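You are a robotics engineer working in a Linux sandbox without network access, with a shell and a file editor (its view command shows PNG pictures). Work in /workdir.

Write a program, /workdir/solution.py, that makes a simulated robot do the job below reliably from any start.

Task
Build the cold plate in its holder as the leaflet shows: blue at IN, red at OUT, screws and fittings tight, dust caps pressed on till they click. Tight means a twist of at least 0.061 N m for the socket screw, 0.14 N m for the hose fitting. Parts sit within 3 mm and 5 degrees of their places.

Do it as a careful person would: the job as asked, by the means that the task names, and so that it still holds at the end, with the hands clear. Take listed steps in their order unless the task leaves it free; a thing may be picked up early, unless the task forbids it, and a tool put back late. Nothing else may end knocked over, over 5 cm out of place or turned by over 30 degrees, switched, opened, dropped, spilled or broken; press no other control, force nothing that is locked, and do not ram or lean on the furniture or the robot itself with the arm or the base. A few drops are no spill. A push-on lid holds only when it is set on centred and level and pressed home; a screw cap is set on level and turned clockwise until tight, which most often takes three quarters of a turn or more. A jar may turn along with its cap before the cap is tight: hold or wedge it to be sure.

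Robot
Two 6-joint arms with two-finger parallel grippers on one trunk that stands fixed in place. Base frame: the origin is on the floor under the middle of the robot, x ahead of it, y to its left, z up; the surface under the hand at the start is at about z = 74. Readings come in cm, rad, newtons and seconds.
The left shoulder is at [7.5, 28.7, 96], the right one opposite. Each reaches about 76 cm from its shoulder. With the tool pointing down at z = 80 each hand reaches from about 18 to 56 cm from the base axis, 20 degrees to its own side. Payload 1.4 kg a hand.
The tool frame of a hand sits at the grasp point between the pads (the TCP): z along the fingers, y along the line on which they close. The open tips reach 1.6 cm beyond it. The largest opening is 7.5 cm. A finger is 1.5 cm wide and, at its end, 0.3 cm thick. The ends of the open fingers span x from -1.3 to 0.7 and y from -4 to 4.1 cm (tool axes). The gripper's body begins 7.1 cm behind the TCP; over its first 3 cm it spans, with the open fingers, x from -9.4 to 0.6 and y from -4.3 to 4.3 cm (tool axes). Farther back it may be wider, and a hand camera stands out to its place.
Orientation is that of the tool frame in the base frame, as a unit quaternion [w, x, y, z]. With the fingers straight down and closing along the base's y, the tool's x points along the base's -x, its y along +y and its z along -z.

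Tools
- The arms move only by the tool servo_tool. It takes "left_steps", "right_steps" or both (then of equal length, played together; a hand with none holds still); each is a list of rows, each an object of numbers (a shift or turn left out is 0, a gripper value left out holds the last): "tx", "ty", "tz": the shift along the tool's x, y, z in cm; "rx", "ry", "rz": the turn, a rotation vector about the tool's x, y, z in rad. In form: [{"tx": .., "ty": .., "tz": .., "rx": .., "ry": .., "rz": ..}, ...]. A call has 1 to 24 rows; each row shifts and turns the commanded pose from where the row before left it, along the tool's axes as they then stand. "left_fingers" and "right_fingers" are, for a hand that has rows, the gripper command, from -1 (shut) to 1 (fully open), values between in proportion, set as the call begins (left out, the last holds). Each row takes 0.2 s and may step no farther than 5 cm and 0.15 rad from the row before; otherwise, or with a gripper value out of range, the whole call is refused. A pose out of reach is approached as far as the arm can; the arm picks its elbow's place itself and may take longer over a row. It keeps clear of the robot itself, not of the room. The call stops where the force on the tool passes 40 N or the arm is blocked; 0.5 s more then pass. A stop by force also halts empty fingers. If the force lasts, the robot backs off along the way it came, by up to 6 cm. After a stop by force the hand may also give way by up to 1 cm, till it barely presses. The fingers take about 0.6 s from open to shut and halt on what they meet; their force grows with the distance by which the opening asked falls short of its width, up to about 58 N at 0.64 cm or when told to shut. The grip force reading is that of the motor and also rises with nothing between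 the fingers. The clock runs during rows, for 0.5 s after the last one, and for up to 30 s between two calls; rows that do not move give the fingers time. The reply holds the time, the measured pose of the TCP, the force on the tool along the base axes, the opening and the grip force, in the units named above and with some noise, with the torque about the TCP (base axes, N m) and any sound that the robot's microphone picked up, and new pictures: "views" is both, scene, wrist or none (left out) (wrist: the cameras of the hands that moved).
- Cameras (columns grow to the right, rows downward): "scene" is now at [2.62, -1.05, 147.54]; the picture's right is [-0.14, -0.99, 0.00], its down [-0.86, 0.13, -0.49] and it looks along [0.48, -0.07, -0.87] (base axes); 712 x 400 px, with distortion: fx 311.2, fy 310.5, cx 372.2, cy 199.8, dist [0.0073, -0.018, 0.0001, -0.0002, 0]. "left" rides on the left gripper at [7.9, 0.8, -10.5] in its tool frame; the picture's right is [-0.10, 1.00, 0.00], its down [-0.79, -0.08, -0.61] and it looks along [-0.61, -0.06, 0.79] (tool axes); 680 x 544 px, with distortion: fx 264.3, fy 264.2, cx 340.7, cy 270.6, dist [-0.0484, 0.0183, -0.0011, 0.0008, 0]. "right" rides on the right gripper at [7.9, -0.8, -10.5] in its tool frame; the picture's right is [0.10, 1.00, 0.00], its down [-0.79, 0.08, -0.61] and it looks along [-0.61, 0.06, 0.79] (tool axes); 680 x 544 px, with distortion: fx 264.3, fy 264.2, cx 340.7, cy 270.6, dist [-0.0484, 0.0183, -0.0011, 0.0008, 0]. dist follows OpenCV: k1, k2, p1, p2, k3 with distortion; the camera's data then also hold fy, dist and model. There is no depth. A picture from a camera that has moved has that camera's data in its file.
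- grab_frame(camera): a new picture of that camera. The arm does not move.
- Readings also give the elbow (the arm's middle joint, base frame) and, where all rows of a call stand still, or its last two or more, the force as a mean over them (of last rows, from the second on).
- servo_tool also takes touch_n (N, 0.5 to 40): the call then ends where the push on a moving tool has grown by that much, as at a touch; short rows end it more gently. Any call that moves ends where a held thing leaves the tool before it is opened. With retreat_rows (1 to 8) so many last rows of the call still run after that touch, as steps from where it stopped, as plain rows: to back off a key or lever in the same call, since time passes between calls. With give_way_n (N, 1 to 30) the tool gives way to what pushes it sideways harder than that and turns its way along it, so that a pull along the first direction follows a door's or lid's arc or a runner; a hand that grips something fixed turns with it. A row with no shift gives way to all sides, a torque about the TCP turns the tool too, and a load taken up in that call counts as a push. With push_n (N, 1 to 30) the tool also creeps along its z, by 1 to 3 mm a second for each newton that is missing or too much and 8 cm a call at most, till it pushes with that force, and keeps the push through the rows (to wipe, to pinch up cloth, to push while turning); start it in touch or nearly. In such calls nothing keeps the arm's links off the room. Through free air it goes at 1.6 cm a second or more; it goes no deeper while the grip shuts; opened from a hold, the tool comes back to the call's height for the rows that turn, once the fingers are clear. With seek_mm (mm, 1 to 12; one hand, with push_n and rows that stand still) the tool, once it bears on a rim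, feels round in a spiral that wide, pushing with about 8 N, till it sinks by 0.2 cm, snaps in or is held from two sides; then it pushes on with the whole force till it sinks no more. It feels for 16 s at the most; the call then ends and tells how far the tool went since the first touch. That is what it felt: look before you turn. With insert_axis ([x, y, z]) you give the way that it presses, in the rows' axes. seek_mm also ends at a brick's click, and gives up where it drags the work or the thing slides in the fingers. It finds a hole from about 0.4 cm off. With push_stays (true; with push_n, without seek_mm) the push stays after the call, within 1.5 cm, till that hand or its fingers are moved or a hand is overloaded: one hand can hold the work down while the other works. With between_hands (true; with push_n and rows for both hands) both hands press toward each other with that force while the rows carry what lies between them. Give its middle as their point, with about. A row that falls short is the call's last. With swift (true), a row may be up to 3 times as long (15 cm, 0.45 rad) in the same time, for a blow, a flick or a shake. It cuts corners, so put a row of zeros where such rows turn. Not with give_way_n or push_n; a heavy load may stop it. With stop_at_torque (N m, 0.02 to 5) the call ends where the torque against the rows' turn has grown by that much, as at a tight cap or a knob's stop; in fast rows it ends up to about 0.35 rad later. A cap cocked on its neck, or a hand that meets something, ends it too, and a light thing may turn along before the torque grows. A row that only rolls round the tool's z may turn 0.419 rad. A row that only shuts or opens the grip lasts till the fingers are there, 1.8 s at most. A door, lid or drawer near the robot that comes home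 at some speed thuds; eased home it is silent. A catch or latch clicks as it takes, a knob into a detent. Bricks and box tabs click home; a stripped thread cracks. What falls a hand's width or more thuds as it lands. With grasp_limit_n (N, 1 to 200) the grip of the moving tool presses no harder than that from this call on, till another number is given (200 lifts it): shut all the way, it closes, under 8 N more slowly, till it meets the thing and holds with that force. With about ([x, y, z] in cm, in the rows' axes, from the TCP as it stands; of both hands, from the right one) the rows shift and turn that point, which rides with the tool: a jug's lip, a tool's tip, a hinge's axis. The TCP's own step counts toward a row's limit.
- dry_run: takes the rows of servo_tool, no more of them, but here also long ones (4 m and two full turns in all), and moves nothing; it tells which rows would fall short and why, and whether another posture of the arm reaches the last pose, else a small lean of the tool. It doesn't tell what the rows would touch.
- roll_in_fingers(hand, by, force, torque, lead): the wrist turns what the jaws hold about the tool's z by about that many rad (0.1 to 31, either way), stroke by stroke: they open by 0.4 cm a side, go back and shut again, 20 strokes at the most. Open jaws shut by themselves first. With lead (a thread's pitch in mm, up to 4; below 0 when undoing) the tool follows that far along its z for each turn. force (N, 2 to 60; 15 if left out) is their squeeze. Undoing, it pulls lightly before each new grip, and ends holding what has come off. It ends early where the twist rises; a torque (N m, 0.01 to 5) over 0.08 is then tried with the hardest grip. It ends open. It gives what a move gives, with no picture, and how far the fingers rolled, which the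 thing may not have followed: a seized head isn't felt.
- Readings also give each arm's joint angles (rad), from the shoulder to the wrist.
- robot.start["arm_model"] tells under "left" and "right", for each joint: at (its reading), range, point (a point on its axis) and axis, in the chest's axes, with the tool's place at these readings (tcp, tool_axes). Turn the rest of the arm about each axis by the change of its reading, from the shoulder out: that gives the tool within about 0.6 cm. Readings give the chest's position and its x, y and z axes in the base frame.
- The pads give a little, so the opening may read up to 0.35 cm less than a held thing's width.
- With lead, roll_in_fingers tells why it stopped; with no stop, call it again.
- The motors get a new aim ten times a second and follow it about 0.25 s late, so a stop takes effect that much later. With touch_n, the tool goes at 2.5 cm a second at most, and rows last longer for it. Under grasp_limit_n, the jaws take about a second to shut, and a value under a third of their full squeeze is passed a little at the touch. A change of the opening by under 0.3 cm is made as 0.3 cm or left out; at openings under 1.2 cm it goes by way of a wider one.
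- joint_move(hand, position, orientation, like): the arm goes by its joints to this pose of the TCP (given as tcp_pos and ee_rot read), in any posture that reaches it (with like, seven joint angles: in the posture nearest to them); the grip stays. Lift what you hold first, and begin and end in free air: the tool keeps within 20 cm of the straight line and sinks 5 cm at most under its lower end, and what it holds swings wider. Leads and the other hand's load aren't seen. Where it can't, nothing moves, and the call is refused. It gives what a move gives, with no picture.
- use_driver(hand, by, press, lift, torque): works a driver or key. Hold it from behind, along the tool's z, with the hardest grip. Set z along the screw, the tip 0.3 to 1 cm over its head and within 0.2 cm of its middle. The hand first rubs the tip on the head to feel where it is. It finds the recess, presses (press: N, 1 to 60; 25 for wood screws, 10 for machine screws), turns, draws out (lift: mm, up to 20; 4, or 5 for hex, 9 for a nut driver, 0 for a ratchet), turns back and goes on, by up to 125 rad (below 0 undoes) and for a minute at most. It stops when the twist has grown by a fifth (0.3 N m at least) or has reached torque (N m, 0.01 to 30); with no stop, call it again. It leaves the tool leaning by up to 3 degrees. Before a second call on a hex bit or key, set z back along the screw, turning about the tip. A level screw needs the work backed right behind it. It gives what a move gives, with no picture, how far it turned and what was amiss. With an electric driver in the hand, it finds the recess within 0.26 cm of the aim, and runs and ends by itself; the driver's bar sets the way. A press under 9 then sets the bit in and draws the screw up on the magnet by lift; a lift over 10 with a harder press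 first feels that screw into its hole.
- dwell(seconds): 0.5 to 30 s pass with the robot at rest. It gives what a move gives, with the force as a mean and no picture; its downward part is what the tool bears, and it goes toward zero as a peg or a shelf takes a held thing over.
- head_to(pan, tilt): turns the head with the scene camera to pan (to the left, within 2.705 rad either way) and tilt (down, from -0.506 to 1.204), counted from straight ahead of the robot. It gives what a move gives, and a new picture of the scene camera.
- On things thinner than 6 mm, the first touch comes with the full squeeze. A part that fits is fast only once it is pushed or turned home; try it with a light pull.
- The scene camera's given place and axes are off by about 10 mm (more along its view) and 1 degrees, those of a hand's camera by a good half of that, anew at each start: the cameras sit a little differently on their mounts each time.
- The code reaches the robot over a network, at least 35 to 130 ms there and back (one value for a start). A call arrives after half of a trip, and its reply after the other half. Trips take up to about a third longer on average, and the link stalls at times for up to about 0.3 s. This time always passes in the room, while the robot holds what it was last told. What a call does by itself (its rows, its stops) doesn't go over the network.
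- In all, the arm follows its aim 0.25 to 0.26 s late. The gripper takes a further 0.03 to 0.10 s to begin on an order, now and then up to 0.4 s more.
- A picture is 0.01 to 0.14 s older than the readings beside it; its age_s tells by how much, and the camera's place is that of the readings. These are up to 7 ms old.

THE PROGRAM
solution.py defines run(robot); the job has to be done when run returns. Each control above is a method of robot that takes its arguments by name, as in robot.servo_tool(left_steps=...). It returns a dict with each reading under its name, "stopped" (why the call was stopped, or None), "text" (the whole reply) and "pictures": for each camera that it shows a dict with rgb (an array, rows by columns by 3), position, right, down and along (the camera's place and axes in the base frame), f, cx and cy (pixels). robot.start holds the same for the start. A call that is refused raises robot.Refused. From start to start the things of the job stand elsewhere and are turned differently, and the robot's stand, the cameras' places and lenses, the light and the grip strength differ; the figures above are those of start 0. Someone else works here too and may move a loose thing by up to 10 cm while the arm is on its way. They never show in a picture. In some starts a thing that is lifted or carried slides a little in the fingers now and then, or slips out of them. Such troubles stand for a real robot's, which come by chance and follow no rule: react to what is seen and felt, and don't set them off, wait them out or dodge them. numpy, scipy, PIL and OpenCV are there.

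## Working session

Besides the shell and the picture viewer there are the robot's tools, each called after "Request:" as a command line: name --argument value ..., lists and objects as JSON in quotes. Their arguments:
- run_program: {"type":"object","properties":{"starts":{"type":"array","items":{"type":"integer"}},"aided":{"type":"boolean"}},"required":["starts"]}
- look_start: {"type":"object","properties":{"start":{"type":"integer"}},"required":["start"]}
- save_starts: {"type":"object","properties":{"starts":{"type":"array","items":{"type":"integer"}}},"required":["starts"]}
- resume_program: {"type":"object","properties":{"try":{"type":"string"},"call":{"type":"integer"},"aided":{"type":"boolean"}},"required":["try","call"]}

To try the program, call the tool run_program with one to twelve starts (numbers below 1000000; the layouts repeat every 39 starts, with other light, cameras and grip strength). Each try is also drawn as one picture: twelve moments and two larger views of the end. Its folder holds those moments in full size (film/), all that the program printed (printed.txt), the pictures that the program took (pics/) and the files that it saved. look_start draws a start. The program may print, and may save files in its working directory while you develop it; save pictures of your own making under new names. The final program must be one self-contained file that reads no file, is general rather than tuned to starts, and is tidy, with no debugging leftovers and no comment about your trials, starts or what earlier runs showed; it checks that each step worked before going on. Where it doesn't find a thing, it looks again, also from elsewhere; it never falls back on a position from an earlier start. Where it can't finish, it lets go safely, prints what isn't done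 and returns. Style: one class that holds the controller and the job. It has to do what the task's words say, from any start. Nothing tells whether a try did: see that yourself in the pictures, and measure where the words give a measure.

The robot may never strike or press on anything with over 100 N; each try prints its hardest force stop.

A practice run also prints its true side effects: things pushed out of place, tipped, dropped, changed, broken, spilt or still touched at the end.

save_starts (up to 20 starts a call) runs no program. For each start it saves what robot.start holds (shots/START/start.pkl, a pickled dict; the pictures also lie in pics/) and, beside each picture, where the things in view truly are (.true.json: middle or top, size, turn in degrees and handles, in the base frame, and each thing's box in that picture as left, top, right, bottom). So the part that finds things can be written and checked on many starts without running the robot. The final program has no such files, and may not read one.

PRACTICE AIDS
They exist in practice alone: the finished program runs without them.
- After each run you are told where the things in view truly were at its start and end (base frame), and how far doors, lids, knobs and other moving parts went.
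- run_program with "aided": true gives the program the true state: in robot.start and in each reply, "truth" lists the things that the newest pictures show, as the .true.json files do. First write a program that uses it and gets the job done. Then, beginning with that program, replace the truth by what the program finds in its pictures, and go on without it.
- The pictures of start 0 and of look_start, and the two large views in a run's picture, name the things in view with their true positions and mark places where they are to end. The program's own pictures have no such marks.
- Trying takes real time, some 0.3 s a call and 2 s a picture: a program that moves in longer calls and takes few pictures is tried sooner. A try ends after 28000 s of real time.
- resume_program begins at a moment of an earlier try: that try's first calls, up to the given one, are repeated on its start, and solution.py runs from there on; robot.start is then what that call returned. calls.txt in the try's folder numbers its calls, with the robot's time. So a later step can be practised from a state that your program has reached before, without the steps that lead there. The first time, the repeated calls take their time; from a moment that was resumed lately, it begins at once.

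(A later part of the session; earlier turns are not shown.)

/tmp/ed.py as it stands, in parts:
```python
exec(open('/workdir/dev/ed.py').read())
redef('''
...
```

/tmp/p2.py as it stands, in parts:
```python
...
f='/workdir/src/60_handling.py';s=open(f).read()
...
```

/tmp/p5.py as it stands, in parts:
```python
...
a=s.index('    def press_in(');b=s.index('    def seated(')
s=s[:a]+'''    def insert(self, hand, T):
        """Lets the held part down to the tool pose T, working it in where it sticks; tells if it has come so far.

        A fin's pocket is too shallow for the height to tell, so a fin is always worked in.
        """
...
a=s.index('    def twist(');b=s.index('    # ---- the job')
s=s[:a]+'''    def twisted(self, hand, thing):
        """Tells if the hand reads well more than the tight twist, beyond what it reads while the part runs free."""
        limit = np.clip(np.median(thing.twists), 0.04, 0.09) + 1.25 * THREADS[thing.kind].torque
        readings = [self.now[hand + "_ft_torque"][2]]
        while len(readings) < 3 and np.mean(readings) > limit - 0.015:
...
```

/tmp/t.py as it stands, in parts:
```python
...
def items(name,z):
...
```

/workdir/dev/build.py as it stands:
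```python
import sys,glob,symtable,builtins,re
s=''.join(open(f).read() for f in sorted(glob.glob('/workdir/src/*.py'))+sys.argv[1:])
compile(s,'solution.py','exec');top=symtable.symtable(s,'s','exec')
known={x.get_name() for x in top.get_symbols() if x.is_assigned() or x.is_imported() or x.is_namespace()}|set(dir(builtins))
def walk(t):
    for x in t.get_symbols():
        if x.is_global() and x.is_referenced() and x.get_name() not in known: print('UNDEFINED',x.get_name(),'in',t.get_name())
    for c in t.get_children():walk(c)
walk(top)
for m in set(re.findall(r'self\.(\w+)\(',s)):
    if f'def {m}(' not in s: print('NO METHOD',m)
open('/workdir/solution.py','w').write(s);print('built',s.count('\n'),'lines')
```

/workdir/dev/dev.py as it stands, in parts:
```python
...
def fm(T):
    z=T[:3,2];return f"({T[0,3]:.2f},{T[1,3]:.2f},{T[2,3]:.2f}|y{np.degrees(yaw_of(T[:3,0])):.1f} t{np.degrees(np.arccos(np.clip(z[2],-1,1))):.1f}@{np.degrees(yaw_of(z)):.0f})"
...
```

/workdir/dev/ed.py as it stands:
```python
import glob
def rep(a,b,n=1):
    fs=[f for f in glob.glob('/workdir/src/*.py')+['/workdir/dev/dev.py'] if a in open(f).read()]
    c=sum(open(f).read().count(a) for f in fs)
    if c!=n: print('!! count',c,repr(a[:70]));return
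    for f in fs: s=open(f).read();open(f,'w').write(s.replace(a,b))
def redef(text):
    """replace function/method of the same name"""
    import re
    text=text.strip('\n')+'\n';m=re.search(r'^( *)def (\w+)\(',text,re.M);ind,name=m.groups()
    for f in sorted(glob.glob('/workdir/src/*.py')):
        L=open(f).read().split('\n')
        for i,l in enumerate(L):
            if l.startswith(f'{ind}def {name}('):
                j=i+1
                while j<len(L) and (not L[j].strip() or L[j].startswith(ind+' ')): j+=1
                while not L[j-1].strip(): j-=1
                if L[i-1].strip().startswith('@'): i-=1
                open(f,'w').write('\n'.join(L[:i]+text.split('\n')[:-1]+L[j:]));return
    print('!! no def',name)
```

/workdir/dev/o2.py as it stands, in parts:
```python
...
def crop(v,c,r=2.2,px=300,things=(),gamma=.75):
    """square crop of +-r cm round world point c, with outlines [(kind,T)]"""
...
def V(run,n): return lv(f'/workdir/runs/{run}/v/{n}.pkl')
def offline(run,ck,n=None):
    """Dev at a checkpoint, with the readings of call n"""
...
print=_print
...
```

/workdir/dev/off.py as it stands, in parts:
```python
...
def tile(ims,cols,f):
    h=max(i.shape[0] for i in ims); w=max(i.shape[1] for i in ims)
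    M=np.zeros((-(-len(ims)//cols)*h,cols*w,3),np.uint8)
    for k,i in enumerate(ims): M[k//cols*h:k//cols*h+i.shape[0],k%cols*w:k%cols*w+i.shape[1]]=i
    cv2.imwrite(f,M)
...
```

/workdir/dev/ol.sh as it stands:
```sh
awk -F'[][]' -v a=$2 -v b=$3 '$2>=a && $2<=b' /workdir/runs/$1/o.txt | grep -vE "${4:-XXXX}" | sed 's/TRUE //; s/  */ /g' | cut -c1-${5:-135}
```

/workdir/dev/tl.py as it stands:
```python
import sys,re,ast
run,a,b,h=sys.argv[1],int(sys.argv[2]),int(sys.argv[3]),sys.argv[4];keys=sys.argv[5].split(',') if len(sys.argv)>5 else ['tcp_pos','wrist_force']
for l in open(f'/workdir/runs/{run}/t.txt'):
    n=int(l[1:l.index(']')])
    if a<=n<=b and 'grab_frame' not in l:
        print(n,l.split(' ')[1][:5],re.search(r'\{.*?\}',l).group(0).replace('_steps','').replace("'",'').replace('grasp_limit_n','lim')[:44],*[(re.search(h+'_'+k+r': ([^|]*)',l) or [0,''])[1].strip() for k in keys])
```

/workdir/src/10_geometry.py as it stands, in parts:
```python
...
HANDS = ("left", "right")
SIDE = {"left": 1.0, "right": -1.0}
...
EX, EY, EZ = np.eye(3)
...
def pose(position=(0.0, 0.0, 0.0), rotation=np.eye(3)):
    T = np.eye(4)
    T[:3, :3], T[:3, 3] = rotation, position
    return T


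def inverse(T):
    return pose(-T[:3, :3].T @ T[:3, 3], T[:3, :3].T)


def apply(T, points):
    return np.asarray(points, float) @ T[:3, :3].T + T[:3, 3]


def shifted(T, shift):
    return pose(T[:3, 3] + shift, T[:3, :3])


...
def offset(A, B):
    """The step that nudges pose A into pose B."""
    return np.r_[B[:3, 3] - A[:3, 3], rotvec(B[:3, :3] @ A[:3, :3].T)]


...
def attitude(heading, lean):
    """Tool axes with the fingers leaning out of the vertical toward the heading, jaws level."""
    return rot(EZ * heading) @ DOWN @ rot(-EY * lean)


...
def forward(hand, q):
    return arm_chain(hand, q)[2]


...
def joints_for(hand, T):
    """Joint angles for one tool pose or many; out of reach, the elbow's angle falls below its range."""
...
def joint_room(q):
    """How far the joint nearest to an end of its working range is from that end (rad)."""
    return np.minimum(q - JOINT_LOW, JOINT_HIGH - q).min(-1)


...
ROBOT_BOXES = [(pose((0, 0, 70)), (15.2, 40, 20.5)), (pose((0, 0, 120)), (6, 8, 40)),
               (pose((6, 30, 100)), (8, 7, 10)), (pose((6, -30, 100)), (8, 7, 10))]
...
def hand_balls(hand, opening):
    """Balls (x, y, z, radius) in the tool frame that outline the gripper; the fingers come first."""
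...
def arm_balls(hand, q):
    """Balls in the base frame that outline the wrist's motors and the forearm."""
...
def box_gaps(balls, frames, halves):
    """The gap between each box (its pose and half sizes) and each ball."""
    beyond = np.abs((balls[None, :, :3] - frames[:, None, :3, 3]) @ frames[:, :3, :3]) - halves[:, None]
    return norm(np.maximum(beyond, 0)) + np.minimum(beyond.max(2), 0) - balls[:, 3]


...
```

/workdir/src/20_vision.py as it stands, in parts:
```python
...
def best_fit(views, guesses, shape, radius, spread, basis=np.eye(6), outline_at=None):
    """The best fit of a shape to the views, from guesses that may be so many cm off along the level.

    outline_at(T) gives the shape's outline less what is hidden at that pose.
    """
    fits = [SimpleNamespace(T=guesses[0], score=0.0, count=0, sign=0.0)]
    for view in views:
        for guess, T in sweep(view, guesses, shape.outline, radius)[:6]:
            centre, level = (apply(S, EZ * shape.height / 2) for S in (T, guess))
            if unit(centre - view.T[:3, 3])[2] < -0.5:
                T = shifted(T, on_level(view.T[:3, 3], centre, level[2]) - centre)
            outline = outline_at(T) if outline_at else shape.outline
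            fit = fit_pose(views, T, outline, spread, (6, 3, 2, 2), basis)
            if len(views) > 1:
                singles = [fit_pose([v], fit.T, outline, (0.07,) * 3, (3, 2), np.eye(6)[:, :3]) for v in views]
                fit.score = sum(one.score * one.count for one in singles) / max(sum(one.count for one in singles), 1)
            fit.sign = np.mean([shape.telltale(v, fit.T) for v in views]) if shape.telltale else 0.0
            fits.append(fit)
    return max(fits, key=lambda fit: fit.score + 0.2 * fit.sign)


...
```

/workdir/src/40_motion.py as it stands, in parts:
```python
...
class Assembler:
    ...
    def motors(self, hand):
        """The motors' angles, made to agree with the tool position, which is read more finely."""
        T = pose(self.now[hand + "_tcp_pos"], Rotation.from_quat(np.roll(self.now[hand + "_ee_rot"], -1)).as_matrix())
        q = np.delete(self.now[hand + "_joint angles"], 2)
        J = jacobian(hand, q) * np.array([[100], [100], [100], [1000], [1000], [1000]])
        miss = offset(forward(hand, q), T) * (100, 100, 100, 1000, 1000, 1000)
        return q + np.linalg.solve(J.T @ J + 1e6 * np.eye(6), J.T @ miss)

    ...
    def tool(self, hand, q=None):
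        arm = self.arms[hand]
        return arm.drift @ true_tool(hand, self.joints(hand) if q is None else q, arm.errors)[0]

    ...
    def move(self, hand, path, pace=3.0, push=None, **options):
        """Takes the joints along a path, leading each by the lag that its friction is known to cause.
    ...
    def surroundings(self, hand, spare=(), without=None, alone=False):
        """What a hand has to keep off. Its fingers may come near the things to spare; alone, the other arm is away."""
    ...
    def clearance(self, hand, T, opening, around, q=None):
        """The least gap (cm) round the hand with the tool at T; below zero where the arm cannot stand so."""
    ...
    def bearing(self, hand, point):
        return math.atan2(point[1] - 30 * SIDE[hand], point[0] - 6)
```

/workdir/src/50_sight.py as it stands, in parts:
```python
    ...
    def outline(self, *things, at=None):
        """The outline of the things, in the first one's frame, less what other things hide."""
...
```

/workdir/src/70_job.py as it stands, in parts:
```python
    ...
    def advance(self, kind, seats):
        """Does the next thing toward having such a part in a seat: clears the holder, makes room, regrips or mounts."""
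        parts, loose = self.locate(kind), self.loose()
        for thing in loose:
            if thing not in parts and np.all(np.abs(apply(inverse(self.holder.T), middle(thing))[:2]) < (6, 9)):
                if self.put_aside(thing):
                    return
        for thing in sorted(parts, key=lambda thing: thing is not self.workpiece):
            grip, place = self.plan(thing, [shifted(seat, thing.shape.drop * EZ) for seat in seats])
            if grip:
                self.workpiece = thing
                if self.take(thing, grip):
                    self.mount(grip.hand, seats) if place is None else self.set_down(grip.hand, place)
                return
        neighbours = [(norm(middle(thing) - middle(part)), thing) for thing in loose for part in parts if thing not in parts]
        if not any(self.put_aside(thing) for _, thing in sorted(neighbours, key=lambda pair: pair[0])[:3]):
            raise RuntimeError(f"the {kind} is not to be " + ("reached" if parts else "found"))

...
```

```bash
cd /workdir && grep -E "inspect screw|plan screw" runs/040_start78/o.txt | head -14 | sed 's/TRUE //; s/  */ /g' | cut -c1-150; cat > /tmp/q.py <<'E'
exec(open('/workdir/dev/o2.py').read())
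s=offline('040_start78',491)
for t in s.things: print(t.kind,t.fitted,fm(t.T))
E
python /tmp/q.py
```

```text
[94] inspect screw True 0.85 s0.3 (36.02,-33.02,74.45|y-172.5 t85.3@-173) d[-0.61 5.36 -2.65] y-61.0 t85 z[73.7, 74.9]
[98] inspect screw True 0.82 s0.6 (32.12,-15.21,74.00|y103.0 t86.2@103) d[0.02 1.19 2.11] y-146.0 t85 z[73.7, 74.9]
[102] inspect screw False 0.27 s0.6 (30.95,-35.65,74.22|y-22.1 t85.4@-22) d[23.5 35.62 -0.31] y-61.0 t85 z[73.7, 74.9]
[106] inspect screw False 0.83 s0.5 (31.97,-15.09,74.19|y103.2 t85.4@103) d[ 1.59 0.04 -0.03] y-146.0 t85 z[73.7, 74.9]
[110] inspect screw True 0.73 s0.7 (32.07,-20.03,74.18|y32.1 t86.7@31) d[2.56 0.07 0.47] y124.0 t85 z[73.7, 74.9]
[115] inspect screw True 0.79 s-0.0 (35.91,10.67,74.23|y-2.7 t85.5@-3) d[ -48.09 -245.11 -0.4 ] y-146.0 t85 z[73.7, 74.9]
[362] plan screw (36.02,-33.02,74.45|y-172.5 t85.3@-173) right way5 lean28 m5.49 f0.0 
[394] plan screw (32.12,-15.21,74.00|y103.0 t86.2@103) left way5 lean33 m7.00 f0.0 
[434] plan screw (32.07,-20.03,74.18|y32.1 t86.7@31) right way20 lean22 m6.16 f0.4 VIA (32.23,4.79,74.22|y60.0 t85.4@60)
[458] inspect screw True 0.61 s0.6 (32.34,4.91,74.24|y62.9 t84.9@63) d[ 2.78 -1.1 -0.65] y153.0 t85 z[73.7, 74.9]
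[458] plan screw (32.34,4.91,74.24|y62.9 t84.9@63) left way0 lean-21 m7.01 f0.0 
[491] plan screw (35.91,10.67,74.23|y-2.7 t85.5@-3) NONE
[512] plan screw (35.91,10.67,74.23|y-2.7 t85.5@-3) NONE
[527] plan screw (35.91,10.67,74.23|y-2.7 t85.5@-3) NONE
holder True (49.90,-3.04,74.00|y-1.5 t0.0@0)
fixtures False (49.90,-3.04,74.00|y-1.5 t0.0@0)
leaflet False (76.40,21.29,74.00|y-7.5 t0.0@0)
leaflet False (71.58,-26.66,74.00|y177.8 t0.0@0)
gasket True (49.86,-3.00,75.55|y88.1 t0.0@0)
base True (49.92,-3.05,74.80|y88.3 t0.0@0)
fin True (49.87,-5.17,75.30|y88.3 t0.0@0)
fin True (49.99,-0.96,75.30|y87.9 t0.0@0)
blue fitting False (32.92,-6.66,74.95|y80.0 t90.6@-99)
red fitting False (53.84,-28.00,75.29|y-106.0 t88.9@-107)
blue cap False (59.28,-13.22,74.81|y-144.4 t89.8@-148)
red cap False (49.31,-25.89,74.98|y-106.2 t89.4@-110)
screw True (51.73,-7.89,75.50|y88.0 t0.0@0)
screw True (48.06,1.84,75.50|y-107.0 t0.0@0)
screw False (35.91,10.67,74.23|y-2.7 t85.5@-3)
manifold True (49.89,-3.02,75.75|y-92.0 t0.0@0)
screw True (47.73,-7.75,75.50|y-92.0 t0.0@0)
```

```bash
cd /workdir; cat > /tmp/q.py <<'E'
exec(open('/workdir/dev/o2.py').read())
s=offline('040_start78',491);T=[t for t in s.things if t.kind=='screw' and not t.fitted][0].T
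ims=[]
for n in (112,113,114,115):
    if os.path.exists(f'runs/040_start78/v/{n}.pkl'):
        v=V('040_start78',n);ims.append(crop(v,apply(T,1.3*EZ),6,400,[('screw',T)]))
for n in (96,98):
    v=V('040_start78',n);ims.append(crop(v,np.array([31.8,-14,74.3]),6,400))
tile(ims,4,'/tmp/a.png')
E
python /tmp/q.py; grep -h "inspect screw" runs/040_*/o.txt | awk '{print $4,$5,$6,$8}' | sed 's/@.*//; s/True/T/; s/False/F/' | sort -k2 | tr '\n' ';'
```

```text
F 0.00 s0.0 t85.4;F 0.00 s0.0 t85.4;F 0.00 s0.0 t85.4;F 0.00 s0.0 t85.4;F 0.00 s0.0 t85.4;F 0.26 s0.6 t95.0;F 0.27 s0.6 t85.4;F 0.39 s0.1 t85.4;F 0.42 s1.0 t85.1;T 0.46 s0.6 t85.1;T 0.48 s0.2 t85.4;T 0.48 s0.7 t85.9;T 0.49 s0.7 t85.1;T 0.50 s0.7 t86.0;T 0.52 s0.5 t85.1;T 0.55 s0.1 t85.3;T 0.55 s0.3 t84.6;T 0.55 s0.4 t85.4;T 0.55 s0.5 t85.1;T 0.55 s0.7 t85.3;T 0.56 s-0.0 t84.9;T 0.56 s0.2 t84.8;T 0.56 s0.3 t85.1;T 0.56 s0.5 t89.6;T 0.57 s-0.1 t85.2;T 0.57 s0.0 t85.7;T 0.57 s0.6 t85.2;T 0.58 s0.2 t85.4;T 0.58 s0.3 t84.9;T 0.58 s0.5 t85.3;T 0.59 s0.2 t85.1;T 0.59 s0.4 t85.5;F 0.60 s0.3 t85.2;T 0.60 s0.3 t85.5;T 0.61 s-0.1 t84.7;F 0.61 s0.4 t85.4;T 0.61 s0.6 t84.9;T 0.61 s0.7 t85.5;T 0.62 s-0.0 t85.7;T 0.62 s0.4 t85.7;T 0.63 s0.9 t83.9;T 0.64 s0.2 t84.6;T 0.64 s0.3 t85.5;T 0.64 s0.4 t85.8;T 0.64 s0.8 t84.1;T 0.64 s0.8 t84.8;T 0.65 s0.4 t85.8;T 0.65 s0.5 t85.0;T 0.66 s0.4 t86.6;F 0.66 s0.7 t85.3;T 0.67 s0.2 t85.3;T 0.68 s0.5 t84.8;T 0.68 s0.6 t0.5;T 0.69 s0.5 t84.4;T 0.70 s0.2 t85.5;T 0.70 s0.4 t0.5;T 0.70 s0.8 t84.8;T 0.73 s0.7 t86.7;T 0.74 s0.5 t85.6;T 0.74 s0.7 t85.5;F 0.75 s-0.4 t85.4;T 0.75 s0.2 t85.7;F 0.77 s0.5 t85.3;T 0.77 s0.7 t83.6;T 0.77 s0.7 t85.9;T 0.79 s-0.0 t85.5;T 0.79 s0.7 t84.8;T 0.81 s0.4 t85.9;T 0.82 s0.6 t86.2;F 0.83 s0.5 t85.4;T 0.83 s0.7 t85.1;T 0.83 s0.8 t85.4;T 0.85 s0.3 t85.3;T 0.87 s0.5 t84.4;
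```

View /tmp/a.png

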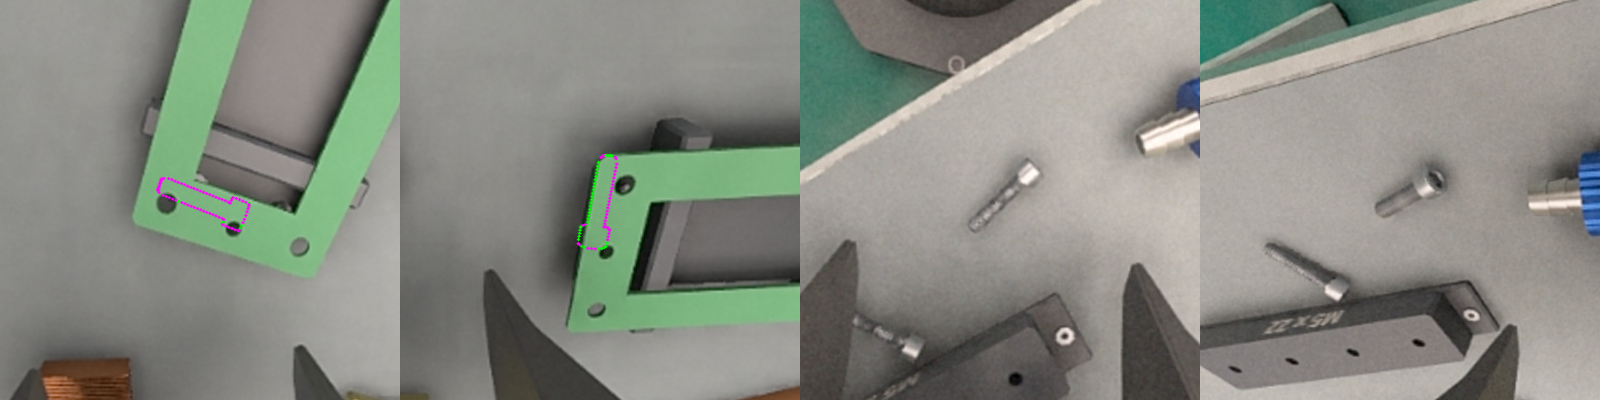

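```bash
cd /workdir && cat > /tmp/e.py <<'E'
exec(open('/workdir/dev/ed.py').read())
rep("""            fit.sign = np.mean([shape.telltale""","""            fit.score *= min(2.5 * fit.count / sum(len(shape.outline(apply(inverse(T), v.T[:3, 3]))) for v in views), 1)
            fit.sign = np.mean([shape.telltale""")
rep("""                return
        neighbours =""","""                return
            thing.sure = False
        neighbours =""")
E
python /tmp/e.py; bash dev/ol.sh 040_start80 838 905 'circle' 140; python dev/tl.py 040_start80 856 866 left tcp_pos,wrist_force,grip_width,"joint angles"
```

```text
[840] find True 0.47 (23.98,9.66,74.26|y156.0 t84.8@156)
[851] settle False 10 calls -1.2 -6.0 21.5 -1.0 0.7 0.0
[852] find True 0.61 (24.00,9.38,74.27|y155.8 t84.8@156)
[862] settle False 10 calls -8.2 -21.7 29.6 -4.3 2.0 0.2
[863] lower 3.18 1 calls
[866] take False w2.49
[872] inspect screw True 0.64 s0.8 (23.94,9.64,74.21|y156.3 t84.1@156) d[ 1.12 -0.17 -0.44] y48.0 t85 z[73.7, 74.9]
[872] plan screw (23.94,9.64,74.21|y156.3 t84.1@156) right way0 lean10 m7.28 f0.0 VIA (25.86,-23.46,74.22|y-74.8 t85.4@-75)
[876] find True 0.67 (24.01,9.46,74.22|y156.0 t84.1@156)
[887] settle False 10 calls -8.2 -19.4 19.2 -4.1 2.4 0.0
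[888] find True 0.55 (23.97,9.33,74.25|y155.5 t84.1@156)
[898] settle False 10 calls -13.1 -29.6 30.7 -6.5 3.4 0.1
[899] lower 3.27 1 calls
[902] take False w2.49
856 servo {right: 4} [25.16, 43.4, 102.36] [1.0, 0.3, 1.2] 7.51 [-0.593, -0.265, 0.0, 1.874, 1.206, 1.63, 0.133]
857 servo {right: 4} [25.16, 43.4, 102.36] [1.2, 0.6, 0.8] 7.51 [-0.593, -0.265, 0.0, 1.874, 1.206, 1.63, 0.133]
858 servo {right: 4} [25.15, 43.4, 102.35] [0.2, 0.2, 0.4] 7.51 [-0.593, -0.265, 0.0, 1.874, 1.206, 1.63, 0.133]
859 servo {right: 4} [25.15, 43.4, 102.35] [1.7, 0.2, 0.3] 7.51 [-0.593, -0.265, 0.0, 1.876, 1.206, 1.628, 0.133]
860 servo {right: 4} [25.14, 43.4, 102.34] [1.8, 0.1, 0.2] 7.51 [-0.593, -0.265, 0.0, 1.876, 1.206, 1.628, 0.133]
861 servo {right: 4} [25.14, 43.4, 102.34] [1.2, 1.2, 0.9] 7.51 [-0.593, -0.267, 0.0, 1.876, 1.206, 1.628, 0.133]
862 servo {right: 4} [25.11, 43.4, 102.34] [0.9, 0.0, 1.1] 7.51 [-0.593, -0.267, 0.0, 1.876, 1.206, 1.628, 0.133]
863 servo {right: 3} [25.11, 43.4, 102.33] [1.2, -0.6, 0.0] 7.51 [-0.593, -0.267, 0.0, 1.876, 1.206, 1.628, 0.133]
864 servo {right: 2, right_fingers: -1.0, lim: 30} [25.1, 43.4, 102.33] [1.5, 0.3, 0.2] 7.51 [-0.595, -0.267, 0.0, 1.876, 1.206, 1.628, 0.133]
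865 servo {right: 2, right_fingers: -0.346666666666666 [25.1, 43.4, 102.33] [1.2, 0.5, 0.6] 7.51 [-0.595, -0.267, 0.0, 1.876, 1.206, 1.628, 0.133]
866 servo {right: 5} [25.1, 43.4, 102.32] [1.6, 0.7, 0.1] 7.51 [-0.595, -0.267, 0.0, 1.876, 1.206, 1.628, 0.133]
```

```bash
cd /workdir && python dev/tl.py 040_start80 838 844 right tcp_pos,wrist_force,"joint angles",elbow; python dev/tl.py 040_start80 853 863 right tcp_pos,wrist_force,"joint angles" | sed -n '1p;5p;9p'; grep -E "^\[(855)\]" runs/040_start80/t.txt | tr '|' '\n' | grep -vE "left|right|chest" ; ls runs/040_start80/film; cat runs/040_start80/printed.txt | tail -5 | cut -c1-400
```

```text
838 servo {right: 24, right_fingers: 0.066666666666666 [26.95, 6.82, 81.81] [1.0, 0.4, -0.4] [1.072, 0.726, 0.0, 1.466, 0.962, 1.356, -1.506] [15.28, -12.9, 115.81]
839 servo {right: 2, right_fingers: 0.0666666666666666 [24.26, 8.68, 79.65] [0.7, -0.2, 0.7] [1.145, 0.778, 0.0, 1.464, 0.929, 1.351, -1.576] [14.49, -11.3, 114.8]
841 servo {right: 2, right_fingers: -0.346666666666666 [24.24, 8.68, 79.64] [-0.1, -0.9, 1.1] [1.145, 0.78, 0.0, 1.463, 0.929, 1.349, -1.576] [14.49, -11.3, 114.8]
842 servo {right: 4} [24.3, 8.62, 79.23] [-0.1, -2.9, 0.3] [1.141, 0.792, 0.0, 1.457, 0.929, 1.347, -1.576] [14.59, -11.1, 114.5]
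843 servo {right: 4} [24.9, 9.19, 79.36] [0.2, 0.0, 0.9] [1.136, 0.799, 0.0, 1.438, 0.92, 1.347, -1.574] [14.8, -11.0, 114.4]
844 servo {right: 4} [24.67, 8.8, 79.06] [-0.3, -2.1, 0.8] [1.136, 0.799, 0.0, 1.452, 0.918, 1.347, -1.574] [14.8, -11.0, 114.4]
853 servo {right: 4} [24.49, 8.58, 79.29] [0.1, -0.7, 0.4] [1.14, 0.799, 0.0, 1.442, 0.944, 1.349, -1.569]
857 servo {right: 4} [24.28, 7.9, 79.07] [1.9, 3.8, -0.6] [1.133, 0.796, 0.0, 1.459, 0.951, 1.339, -1.573]
861 servo {right: 4} [24.15, 7.4, 79.06] [1.3, 4.8, 1.3] [1.131, 0.792, 0.0, 1.468, 0.962, 1.342, -1.573]
 head pan, tilt: [0.052, 0.949] 
 stops so far: 1
00_0s.png
01_47s.png
02_89s.png
03_154s.png
04_242s.png
05_378s.png
06_526s.png
07_722s.png
08_890s.png
09_1094s.png
10_1287s.png
11_1523s.png
```

```bash
cd /workdir && ls runs/040_start80/*.pkl | tail -3; bash dev/ol.sh 040_start80 905 942 'circle' 170;  cat > /tmp/q.py <<'E'
exec(open('/workdir/dev/o2.py').read())
ck=sorted(int(f.split('_')[-1][:-4]) for f in glob.glob('runs/040_start80/ck*'))[-1]
for n in (839,843,853,861,887,898,925,935):
    s=offline('040_start80',ck,n);h='right';q=s.motors(h);T=forward(h,q);loc=hand_balls(h,2.5)
    B=np.vstack([np.c_[apply(T,loc[:,:3]),loc[:,3]],arm_balls(h,q)])
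    g=box_gaps(B,np.array([b[0] for b in ROBOT_BOXES]),np.array([b[1] for b in ROBOT_BOXES]));i,j=np.unravel_index(g.argmin(),g.shape)
    print(n,round(g.min(),2),i,j,B[j],loc[j] if j<len(loc) else '',round(s.clearance(h,s.tool(h),2.5,s.surroundings(h)),2),s.arms[h].errors[:9])
E
python /tmp/q.py
```

```text
runs/040_start80/ck_757.pkl
runs/040_start80/ck_798.pkl
runs/040_start80/ck_836.pkl
[908] inspect screw True 0.63 s0.9 (24.08,9.64,74.32|y156.5 t83.9@157) d[-0.22 -0.06 -1.67] y48.0 t85 z[73.7, 74.9]
[908] plan screw (24.08,9.64,74.32|y156.5 t83.9@157) right way0 lean7 m7.32 f0.0 VIA (43.71,-25.91,74.22|y-89.8 t85.4@-90)
[912] find True 0.63 (24.04,9.42,74.34|y156.2 t83.9@156)
[923] settle False 10 calls -6.7 -17.9 24.4 -3.6 1.9 0.2
[924] find True 0.69 (24.12,9.34,74.34|y156.4 t83.9@157)
[934] settle False 10 calls -12.5 -29.4 34.1 -6.2 3.2 0.2
[935] lower 3.62 1 calls
[938] take False w2.49
[940] PRINT Mishap: the left arm has no free way to [21.7 4.3 78.4]
[941] PRINT Mishap: the left arm has no free way to [21.7 4.3 78.4]
[942] PRINT Mishap: the left arm has no free way to [21.7 4.3 78.4]
839 0.84 0 30 [17.74  8.4  89.86  1.7 ] [-7.9  3.2 -8.6  1.7] 1.3 [-0.    0.    0.01 -0.04  0.02 -0.02 -3.65  1.34  0.24]
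843 1.46 0 30 [18.36  8.85 89.55  1.7 ] [-7.9  3.2 -8.6  1.7] 1.92 [-0.    0.    0.01 -0.04  0.02 -0.02 -3.65  1.34  0.24]
853 1.15 0 30 [18.05  8.53 89.55  1.7 ] [-7.9  3.2 -8.6  1.7] 1.61 [-0.    0.    0.01 -0.04  0.02 -0.02 -3.65  1.34  0.24]
861 1.03 0 30 [17.93  7.67 89.45  1.7 ] [-7.9  3.2 -8.6  1.7] 1.49 [-0.    0.    0.01 -0.04  0.02 -0.02 -3.65  1.34  0.24]
887 0.9 0 26 [17.    8.84 86.82  0.9 ] [-8.6   2.05 -5.8   0.9 ] 1.37 [-0.    0.    0.01 -0.04  0.02 -0.02 -3.65  1.34  0.24]
898 0.53 0 26 [16.63  8.09 87.06  0.9 ] [-8.6   2.05 -5.8   0.9 ] 1.03 [-0.    0.    0.01 -0.04  0.02 -0.02 -3.65  1.34  0.24]
925 0.48 0 30 [17.38  7.62 89.73  1.7 ] [-7.9  3.2 -8.6  1.7] 0.94 [-0.    0.    0.01 -0.04  0.02 -0.02 -3.65  1.34  0.24]
935 0.2 0 30 [17.1   6.85 89.87  1.7 ] [-7.9  3.2 -8.6  1.7] 0.65 [-0.    0.    0.01 -0.04  0.02 -0.02 -3.65  1.34  0.24]
```

View /workdir/runs/040_start80/film/10_1287s.png

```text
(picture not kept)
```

```bash
cd /workdir; cat > dev/e14.py <<'E'

def main(s):
    for h in HANDS: s.move(h,[joints_for(h,pose((22,45*SIDE[h],102),attitude(.7*SIDE[h],.35)))],4)
    h='right';s.move(h,[joints_for(h,pose((32,-15,92),attitude(.3,.1)))],4)
    rng=np.random.default_rng(0);out=[];RB=np.array([b[0] for b in ROBOT_BOXES]),np.array([b[1] for b in ROBOT_BOXES])
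    Q=[np.array([1.14,.799+k*.03,1.442,.944-k*.03,1.349,-1.569]) for k in range(-1,4)]
    while len(Q)<500:
        p=(rng.uniform(20,36),rng.uniform(-45,22),rng.uniform(75,82));q=joints_for(h,pose(p,attitude(s.bearing(h,p)+rng.uniform(-1.9,1.9),rng.uniform(-.6,.9))))
        if joint_room(q)<0: continue
        T=forward(h,q);loc=hand_balls(h,7.5);B=np.vstack([np.c_[apply(T,loc[:,:3]),loc[:,3]],arm_balls(h,q)]);g=box_gaps(B,*RB).min()
        if -2<g<6 or (g>0 and rng.random()<.2): Q.append(q)
    for q in Q:
        T=forward(h,q);via=joints_for(h,shifted(T,(5,0,4)));via=via if joint_room(via)>0 else q
        path=list(np.linspace(s.arms[h].aim,via,5))+list(np.linspace(via,q,3)[1:])
        rows=[dict(zip(("tx","ty","tz","rx","ry","rz"),offset(np.eye(4),inverse(forward(h,a))@forward(h,b)).tolist())) for a,b in itertools.pairwise(path)]
        try: o=s.robot.dry_run(right_steps=rows);out.append((q,{k:v for k,v in o.items() if k!='pictures'}))
        except Exception as e: out.append((q,{'text':str(e)}))
        pickle.dump(out,open('dry.pkl','wb'))
        if time.time()-T0>400:break
E
python dev/build.py dev/dev.py dev/e14.py | tail -1
```

```text
built 1876 lines
```

Request:
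run_program --starts '[80]' --aided true

```text
start 80: the program ran to its end; ended at 53 s after 503 calls; force stops 0; side effects: none; picture: runs/041_start80/film.png
truly, at the start (base frame, cm): copper base plate middle [42.0, 26.3, 74.9], turned 132.0 degrees; skived fin insert middle [31.1, 7.6, 74.6], turned 50.0 degrees; skived fin insert middle [45.7, -19.4, 74.6], turned -176.0 degrees; fibre gasket middle [31.5, 26.0, 75.8], turned -90.0 degrees; manifold block middle [31.0, 42.3, 74.8], turned 34.0 degrees; socket screw middle [34.1, 0.0, 74.3], turned 169.0 degrees; socket screw middle [25.6, 9.3, 74.3], turned 48.0 degrees; socket screw middle [27.5, 1.8, 74.3], turned -169.0 degrees; socket screw middle [41.4, -17.5, 74.3], turned -174.0 degrees; hose fitting middle [38.5, -7.6, 76.3], turned -90.0 degrees; dust cap middle [61.4, 10.2, 74.7], turned 97.0 degrees; hose fitting middle [42.3, -9.4, 75.1], turned 132.0 degrees; dust cap middle [50.2, -9.7, 74.7], turned -48.0 degrees; hex driver middle [40.1, -24.1, 80.9], turned -90.0 degrees; cold plate leaflet middle [64.3, 35.9, 87.3], turned -84.0 degrees
truly, at the end (base frame, cm): copper base plate middle [42.0, 26.3, 74.9], turned 132.0 degrees; skived fin insert middle [31.1, 7.6, 74.6], turned 50.0 degrees; skived fin insert middle [45.7, -19.4, 74.6], turned -176.0 degrees; fibre gasket middle [31.5, 26.0, 75.8], turned -90.0 degrees; manifold block middle [31.0, 42.3, 74.8], turned 34.0 degrees; socket screw middle [34.1, 0.0, 74.3], turned 169.0 degrees; socket screw middle [25.6, 9.3, 74.3], turned 48.0 degrees; socket screw middle [27.5, 1.8, 74.3], turned -169.0 degrees; socket screw middle [41.4, -17.5, 74.3], turned -174.0 degrees; hose fitting middle [38.5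, -7.6, 76.3], turned -90.0 degrees; dust cap middle [61.4, 10.2, 74.7], turned 97.0 degrees; hose fitting middle [42.3, -9.4, 75.1], turned 132.0 degrees; dust cap middle [50.2, -9.7, 74.7], turned -48.0 degrees; hex driver middle [40.1, -24.1, 80.9], turned -90.0 degrees; fansink leaflet middle [65.6, -15.0, 87.3], turned 90.0 degrees
```

```bash
cd /workdir && cat > /tmp/q.py <<'E'
exec(open('/workdir/dev/o2.py').read())
import re,collections
D=pickle.load(open('runs/041_start80/dry.pkl','rb'))
print(D[0][1]);print(D[3][1])
print(collections.Counter(re.sub(r'[-\d.]+','#',o['text'])[:150] for q,o in D).most_common(6))
E
python /tmp/q.py
```

```text
{'stopped': None, 'text': 'every row is in reach', 'every row is in reach': '', 'truth': [{'name': 'copper base plate', 'centre': [42.0, 26.3, 74.9], 'size': [11.2, 5.6, 1.8], 'yaw': 132.0, 'tilt': 0, 'foot_top_z': [74.0, 75.7]}, {'name': 'skived fin insert', 'centre': [31.1, 7.6, 74.6], 'size': [3.2, 2.6, 1.3], 'yaw': 50.0, 'tilt': 0, 'foot_top_z': [74.0, 75.3]}, {'name': 'skived fin insert', 'centre': [45.7, -19.4, 74.6], 'size': [3.2, 2.6, 1.3], 'yaw': -176.0, 'tilt': 0, 'foot_top_z': [74.0, 75.3]}, {'name': 'fibre gasket', 'centre': [31.5, 26.0, 75.8], 'size': [11.2, 5.6, 0.2], 'yaw': -90.0, 'tilt': 0, 'foot_top_z': [75.7, 75.9]}, {'name': 'manifold block', 'centre': [31.0, 42.3, 74.8], 'size': [11.2, 5.6, 1.6], 'yaw': 34.0, 'tilt': 0, 'foot_top_z': [74.0, 75.6]}, {'name': 'socket screw', 'centre': [34.1, 0.0, 74.3], 'size': [0.8, 0.8, 2.7], 'yaw': 169.0, 'tilt': 85, 'foot_top_z': [73.7, 74.9]}, {'name': 'socket screw', 'centre': [25.6, 9.3, 74.3], 'size': [0.8, 0.8, 2.7], 'yaw': 48.0, 'tilt': 85, 'foot_top_z': [73.7, 74.9]}, {'name': 'socket screw', 'centre': [27.5, 1.8, 74.3], 'size': [0.8, 0.8, 2.7], 'yaw': -169.0,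 'tilt': 85, 'foot_top_z': [73.7, 74.9]}, {'name': 'socket screw', 'centre': [41.4, -17.5, 74.3], 'size': [0.8, 0.8, 2.7], 'yaw': -174.0, 'tilt': 85, 'foot_top_z': [73.7, 74.9]}, {'name': 'hose fitting', 'centre': [38.5, -7.6, 76.3], 'size': [2.2, 2.2, 3.2], 'yaw': -90.0, 'tilt': 0, 'foot_top_z': [74.7, 77.9]}, {'name': 'dust cap', 'centre': [61.4, 10.2, 74.7], 'size': [1.4, 1.4, 2.0], 'yaw': 97.0, 'tilt': 90, 'foot_top_z': [74.0, 75.4]}, {'name': 'hose fitting', 'centre': [42.3, -9.4, 75.1], 'size': [2.2, 2.2, 3.2], 'yaw': 132.0, 'tilt': 90, 'foot_top_z': [74.0, 76.2]}, {'name': 'dust cap', 'centre': [50.2, -9.7, 74.7], 'size': [1.4, 1.4, 2.0], 'yaw': -48.0, 'tilt': 90, 'foot_top_z': [74.0, 75.4]}, {'name': 'hex driver', 'centre': [40.1, -24.1, 80.9], 'size': [3.2, 2.8, 13.0], 'yaw': -90.0, 'tilt': 2, 'foot_top_z': [74.4, 87.5]}, {'name': 'fansink leaflet', 'centre': [65.6, -15.0, 87.3], 'size': [42.0, 19.3, 26.5], 'yaw': 90.0, 'tilt': 0, 'foot_top_z': [74.0, 100.5]}]}
{'stopped': None, 'text': "right hand would fall short: row 6 (row 6: the arm would meet the robot's body; short by 1.8 cm and 0.0 rad; no clear posture reaches the last pose from here; it does with the tool turned by [-0.087, 0.244, 0.035] rad about the base axes)", 'right hand would fall short': "row 6 (row 6: the arm would meet the robot's body; short by 1.8 cm and 0.0 rad; no clear posture reaches the last pose from here; it does with the tool turned by [-0.087, 0.244, 0.035] rad about the base axes)", 'truth': [{'name': 'copper base plate', 'centre': [42.0, 26.3, 74.9], 'size': [11.2, 5.6, 1.8], 'yaw': 132.0, 'tilt': 0, 'foot_top_z': [74.0, 75.7]}, {'name': 'skived fin insert', 'centre': [31.1, 7.6, 74.6], 'size': [3.2, 2.6, 1.3], 'yaw': 50.0, 'tilt': 0, 'foot_top_z': [74.0, 75.3]}, {'name': 'skived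 fin insert', 'centre': [45.7, -19.4, 74.6], 'size': [3.2, 2.6, 1.3], 'yaw': -176.0, 'tilt': 0, 'foot_top_z': [74.0, 75.3]}, {'name': 'fibre gasket', 'centre': [31.5, 26.0, 75.8], 'size': [11.2, 5.6, 0.2], 'yaw': -90.0, 'tilt': 0, 'foot_top_z': [75.7, 75.9]}, {'name': 'manifold block', 'centre': [31.0, 42.3, 74.8], 'size': [11.2, 5.6, 1.6], 'yaw': 34.0, 'tilt': 0, 'foot_top_z': [74.0, 75.6]}, {'name': 'socket screw', 'centre': [34.1, 0.0, 74.3], 'size': [0.8, 0.8, 2.7], 'yaw': 169.0, 'tilt': 85, 'foot_top_z': [73.7, 74.9]}, {'name': 'socket screw', 'centre': [25.6, 9.3, 74.3], 'size': [0.8, 0.8, 2.7], 'yaw': 48.0, 'tilt': 85, 'foot_top_z': [73.7, 74.9]}, {'name': 'socket screw', 'centre': [27.5, 1.8, 74.3], 'size': [0.8, 0.8, 2.7], 'yaw': -169.0, 'tilt': 85, 'foot_top_z': [73.7, 74.9]}, {'name': 'socket screw', 'centre': [41.4, -17.5, 74.3], 'size': [0.8, 0.8, 2.7], 'yaw': -174.0, 'tilt': 85, 'foot_top_z': [73.7, 74.9]}, {'name': 'hose fitting', 'centre': [38.5, -7.6, 76.3], 'size': [2.2, 2.2, 3.2], 'yaw': -90.0, 'tilt': 0, 'foot_top_z': [74.7, 77.9]}, {'name': 'dust cap', 'centre': [61.4, 10.2, 74.7], 'size': [1.4, 1.4, 2.0], 'yaw': 97.0, 'tilt': 90, 'foot_top_z': [74.0, 75.4]}, {'name': 'hose fitting', 'centre': [42.3, -9.4, 75.1], 'size': [2.2, 2.2, 3.2], 'yaw': 132.0, 'tilt': 90, 'foot_top_z': [74.0, 76.2]}, {'name': 'dust cap', 'centre': [50.2, -9.7, 74.7], 'size': [1.4, 1.4, 2.0], 'yaw': -48.0, 'tilt': 90, 'foot_top_z': [74.0, 75.4]}, {'name': 'hex driver', 'centre': [40.1, -24.1, 80.9], 'size': [3.2, 2.8, 13.0], 'yaw': -90.0, 'tilt': 2, 'foot_top_z': [74.4, 87.5]}, {'name': 'fansink leaflet', 'centre': [65.6, -15.0, 87.3], 'size': [42.0, 19.3, 26.5], 'yaw': 90.0, 'tilt': 0, 'foot_top_z': [74.0, 100.5]}]}
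[('every row is in reach', 399), ("right hand would fall short: row # (row #: the arm would meet the robot's body; short by # cm and # rad; no clear posture reaches the last pose from h", 87), ("right hand would fall short: row #, #, # (row #: the arm would meet the robot's body; short by # cm and # rad; no clear posture reaches the last pose ", 7), ("right hand would fall short: row #, # (row #: the arm would meet the robot's body; short by # cm and # rad; no clear posture reaches the last pose fro", 7)]
```

```bash
cd /workdir && cat > /tmp/q.py <<'E'
exec(open('/workdir/dev/o2.py').read())
import re,collections
D=pickle.load(open('runs/041_start80/dry.pkl','rb'));h='right'
RB=np.array([b[0] for b in ROBOT_BOXES]),np.array([b[1] for b in ROBOT_BOXES]);R=[]
for q,o in D:
    T=forward(h,q);loc=hand_balls(h,7.5);B=np.vstack([np.c_[apply(T,loc[:,:3]),loc[:,3]],arm_balls(h,q)]);g=box_gaps(B,*RB);i,j=np.unravel_index(g.argmin(),g.shape)
    m=re.search(r'short by ([\d.]+)',o['text']);R.append((g.min(),i,j,B[j],float(m.group(1)) if m else 0,q,'body' in o['text']))
print([(round(r[0],1),r[4]) for r in R[:5]])
for a in range(-2,7): print(a,sum(a<=r[0]<a+1+99*(a==6) and r[4]>0 for r in R),'/',sum(a<=r[0]<a+1+99*(a==6) for r in R))
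for r in sorted([r for r in R if r[4]>0],key=lambda r:-r[0])[:14]: print(round(r[0],1),*r[1:])
E
python /tmp/q.py
```

```text
[(np.float64(0.0), 0), (np.float64(0.1), 0), (np.float64(0.2), 1.1), (np.float64(0.3), 1.8), (np.float64(0.3), 1.7)]
-2 38 / 51
-1 27 / 60
0 25 / 67
1 10 / 60
2 0 / 54
3 1 / 55
4 0 / 60
5 0 / 50
6 0 / 43
3.9 0 25 [ 17.15 -44.24  80.73   0.8 ] 1.1 [-1.05  0.35  2.49  0.44  1.07  1.29] True
1.6 0 26 [17.71 -8.08 82.4   0.9 ] 0.7 [ 0.97  0.45  2.2   0.76  1.88 -0.84] True
1.6 0 18 [17.85 -0.5  79.64  1.07] 0.4 [ 1.01  0.44  2.4  -0.23  1.4  -0.27] True
1.5 0 26 [17.59 10.97 85.83  0.9 ] 0.4 [ 1.06  0.83  1.54  0.65  1.07 -1.31] True
1.5 0 18 [ 17.72 -15.3   82.09   1.07] 0.4 [ 0.76  0.34  2.39  0.52  1.62 -0.4 ] True
1.4 0 18 [17.66  1.27 85.52  1.07] 0.5 [ 1.03  0.23  2.43 -0.23  1.37 -0.23] True
1.3 0 26 [17.37  8.46 81.64  0.9 ] 0.9 [ 1.2   0.96  1.31  1.28  1.81 -0.51] True
1.2 0 26 [ 17.34 -20.96  85.97   0.9 ] 0.7 [-0.01  0.27  2.69  0.38  0.86 -1.87] True
1.2 3 56 [ 19.1  -35.41 110.91   4.  ] 0.4 [-0.39  0.22  2.63  0.31  1.77 -1.5 ] True
1.1 0 19 [ 16.06 -42.04  83.39   1.07] 2.2 [-0.88  0.19  2.51  0.49  1.52  0.81] True
1.0 0 26 [17.12 16.78 85.79  0.9 ] 0.8 [ 1.11  0.9   1.48  0.41  0.98 -1.  ] True
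1.0 0 18 [ 17.27 -34.18  81.51   1.07] 0.8 [ 0.17  0.26  2.72  0.3   1.94 -1.21] True
1.0 0 26 [17.06 -0.78 85.63  0.9 ] 1.1 [ 0.86  0.49  2.24  0.23  0.98 -1.24] True
0.9 3 56 [ 15.54 -40.88 112.65   4.  ] 1.2 [-0.85  0.16  2.5   0.52  1.52  0.92] True
```

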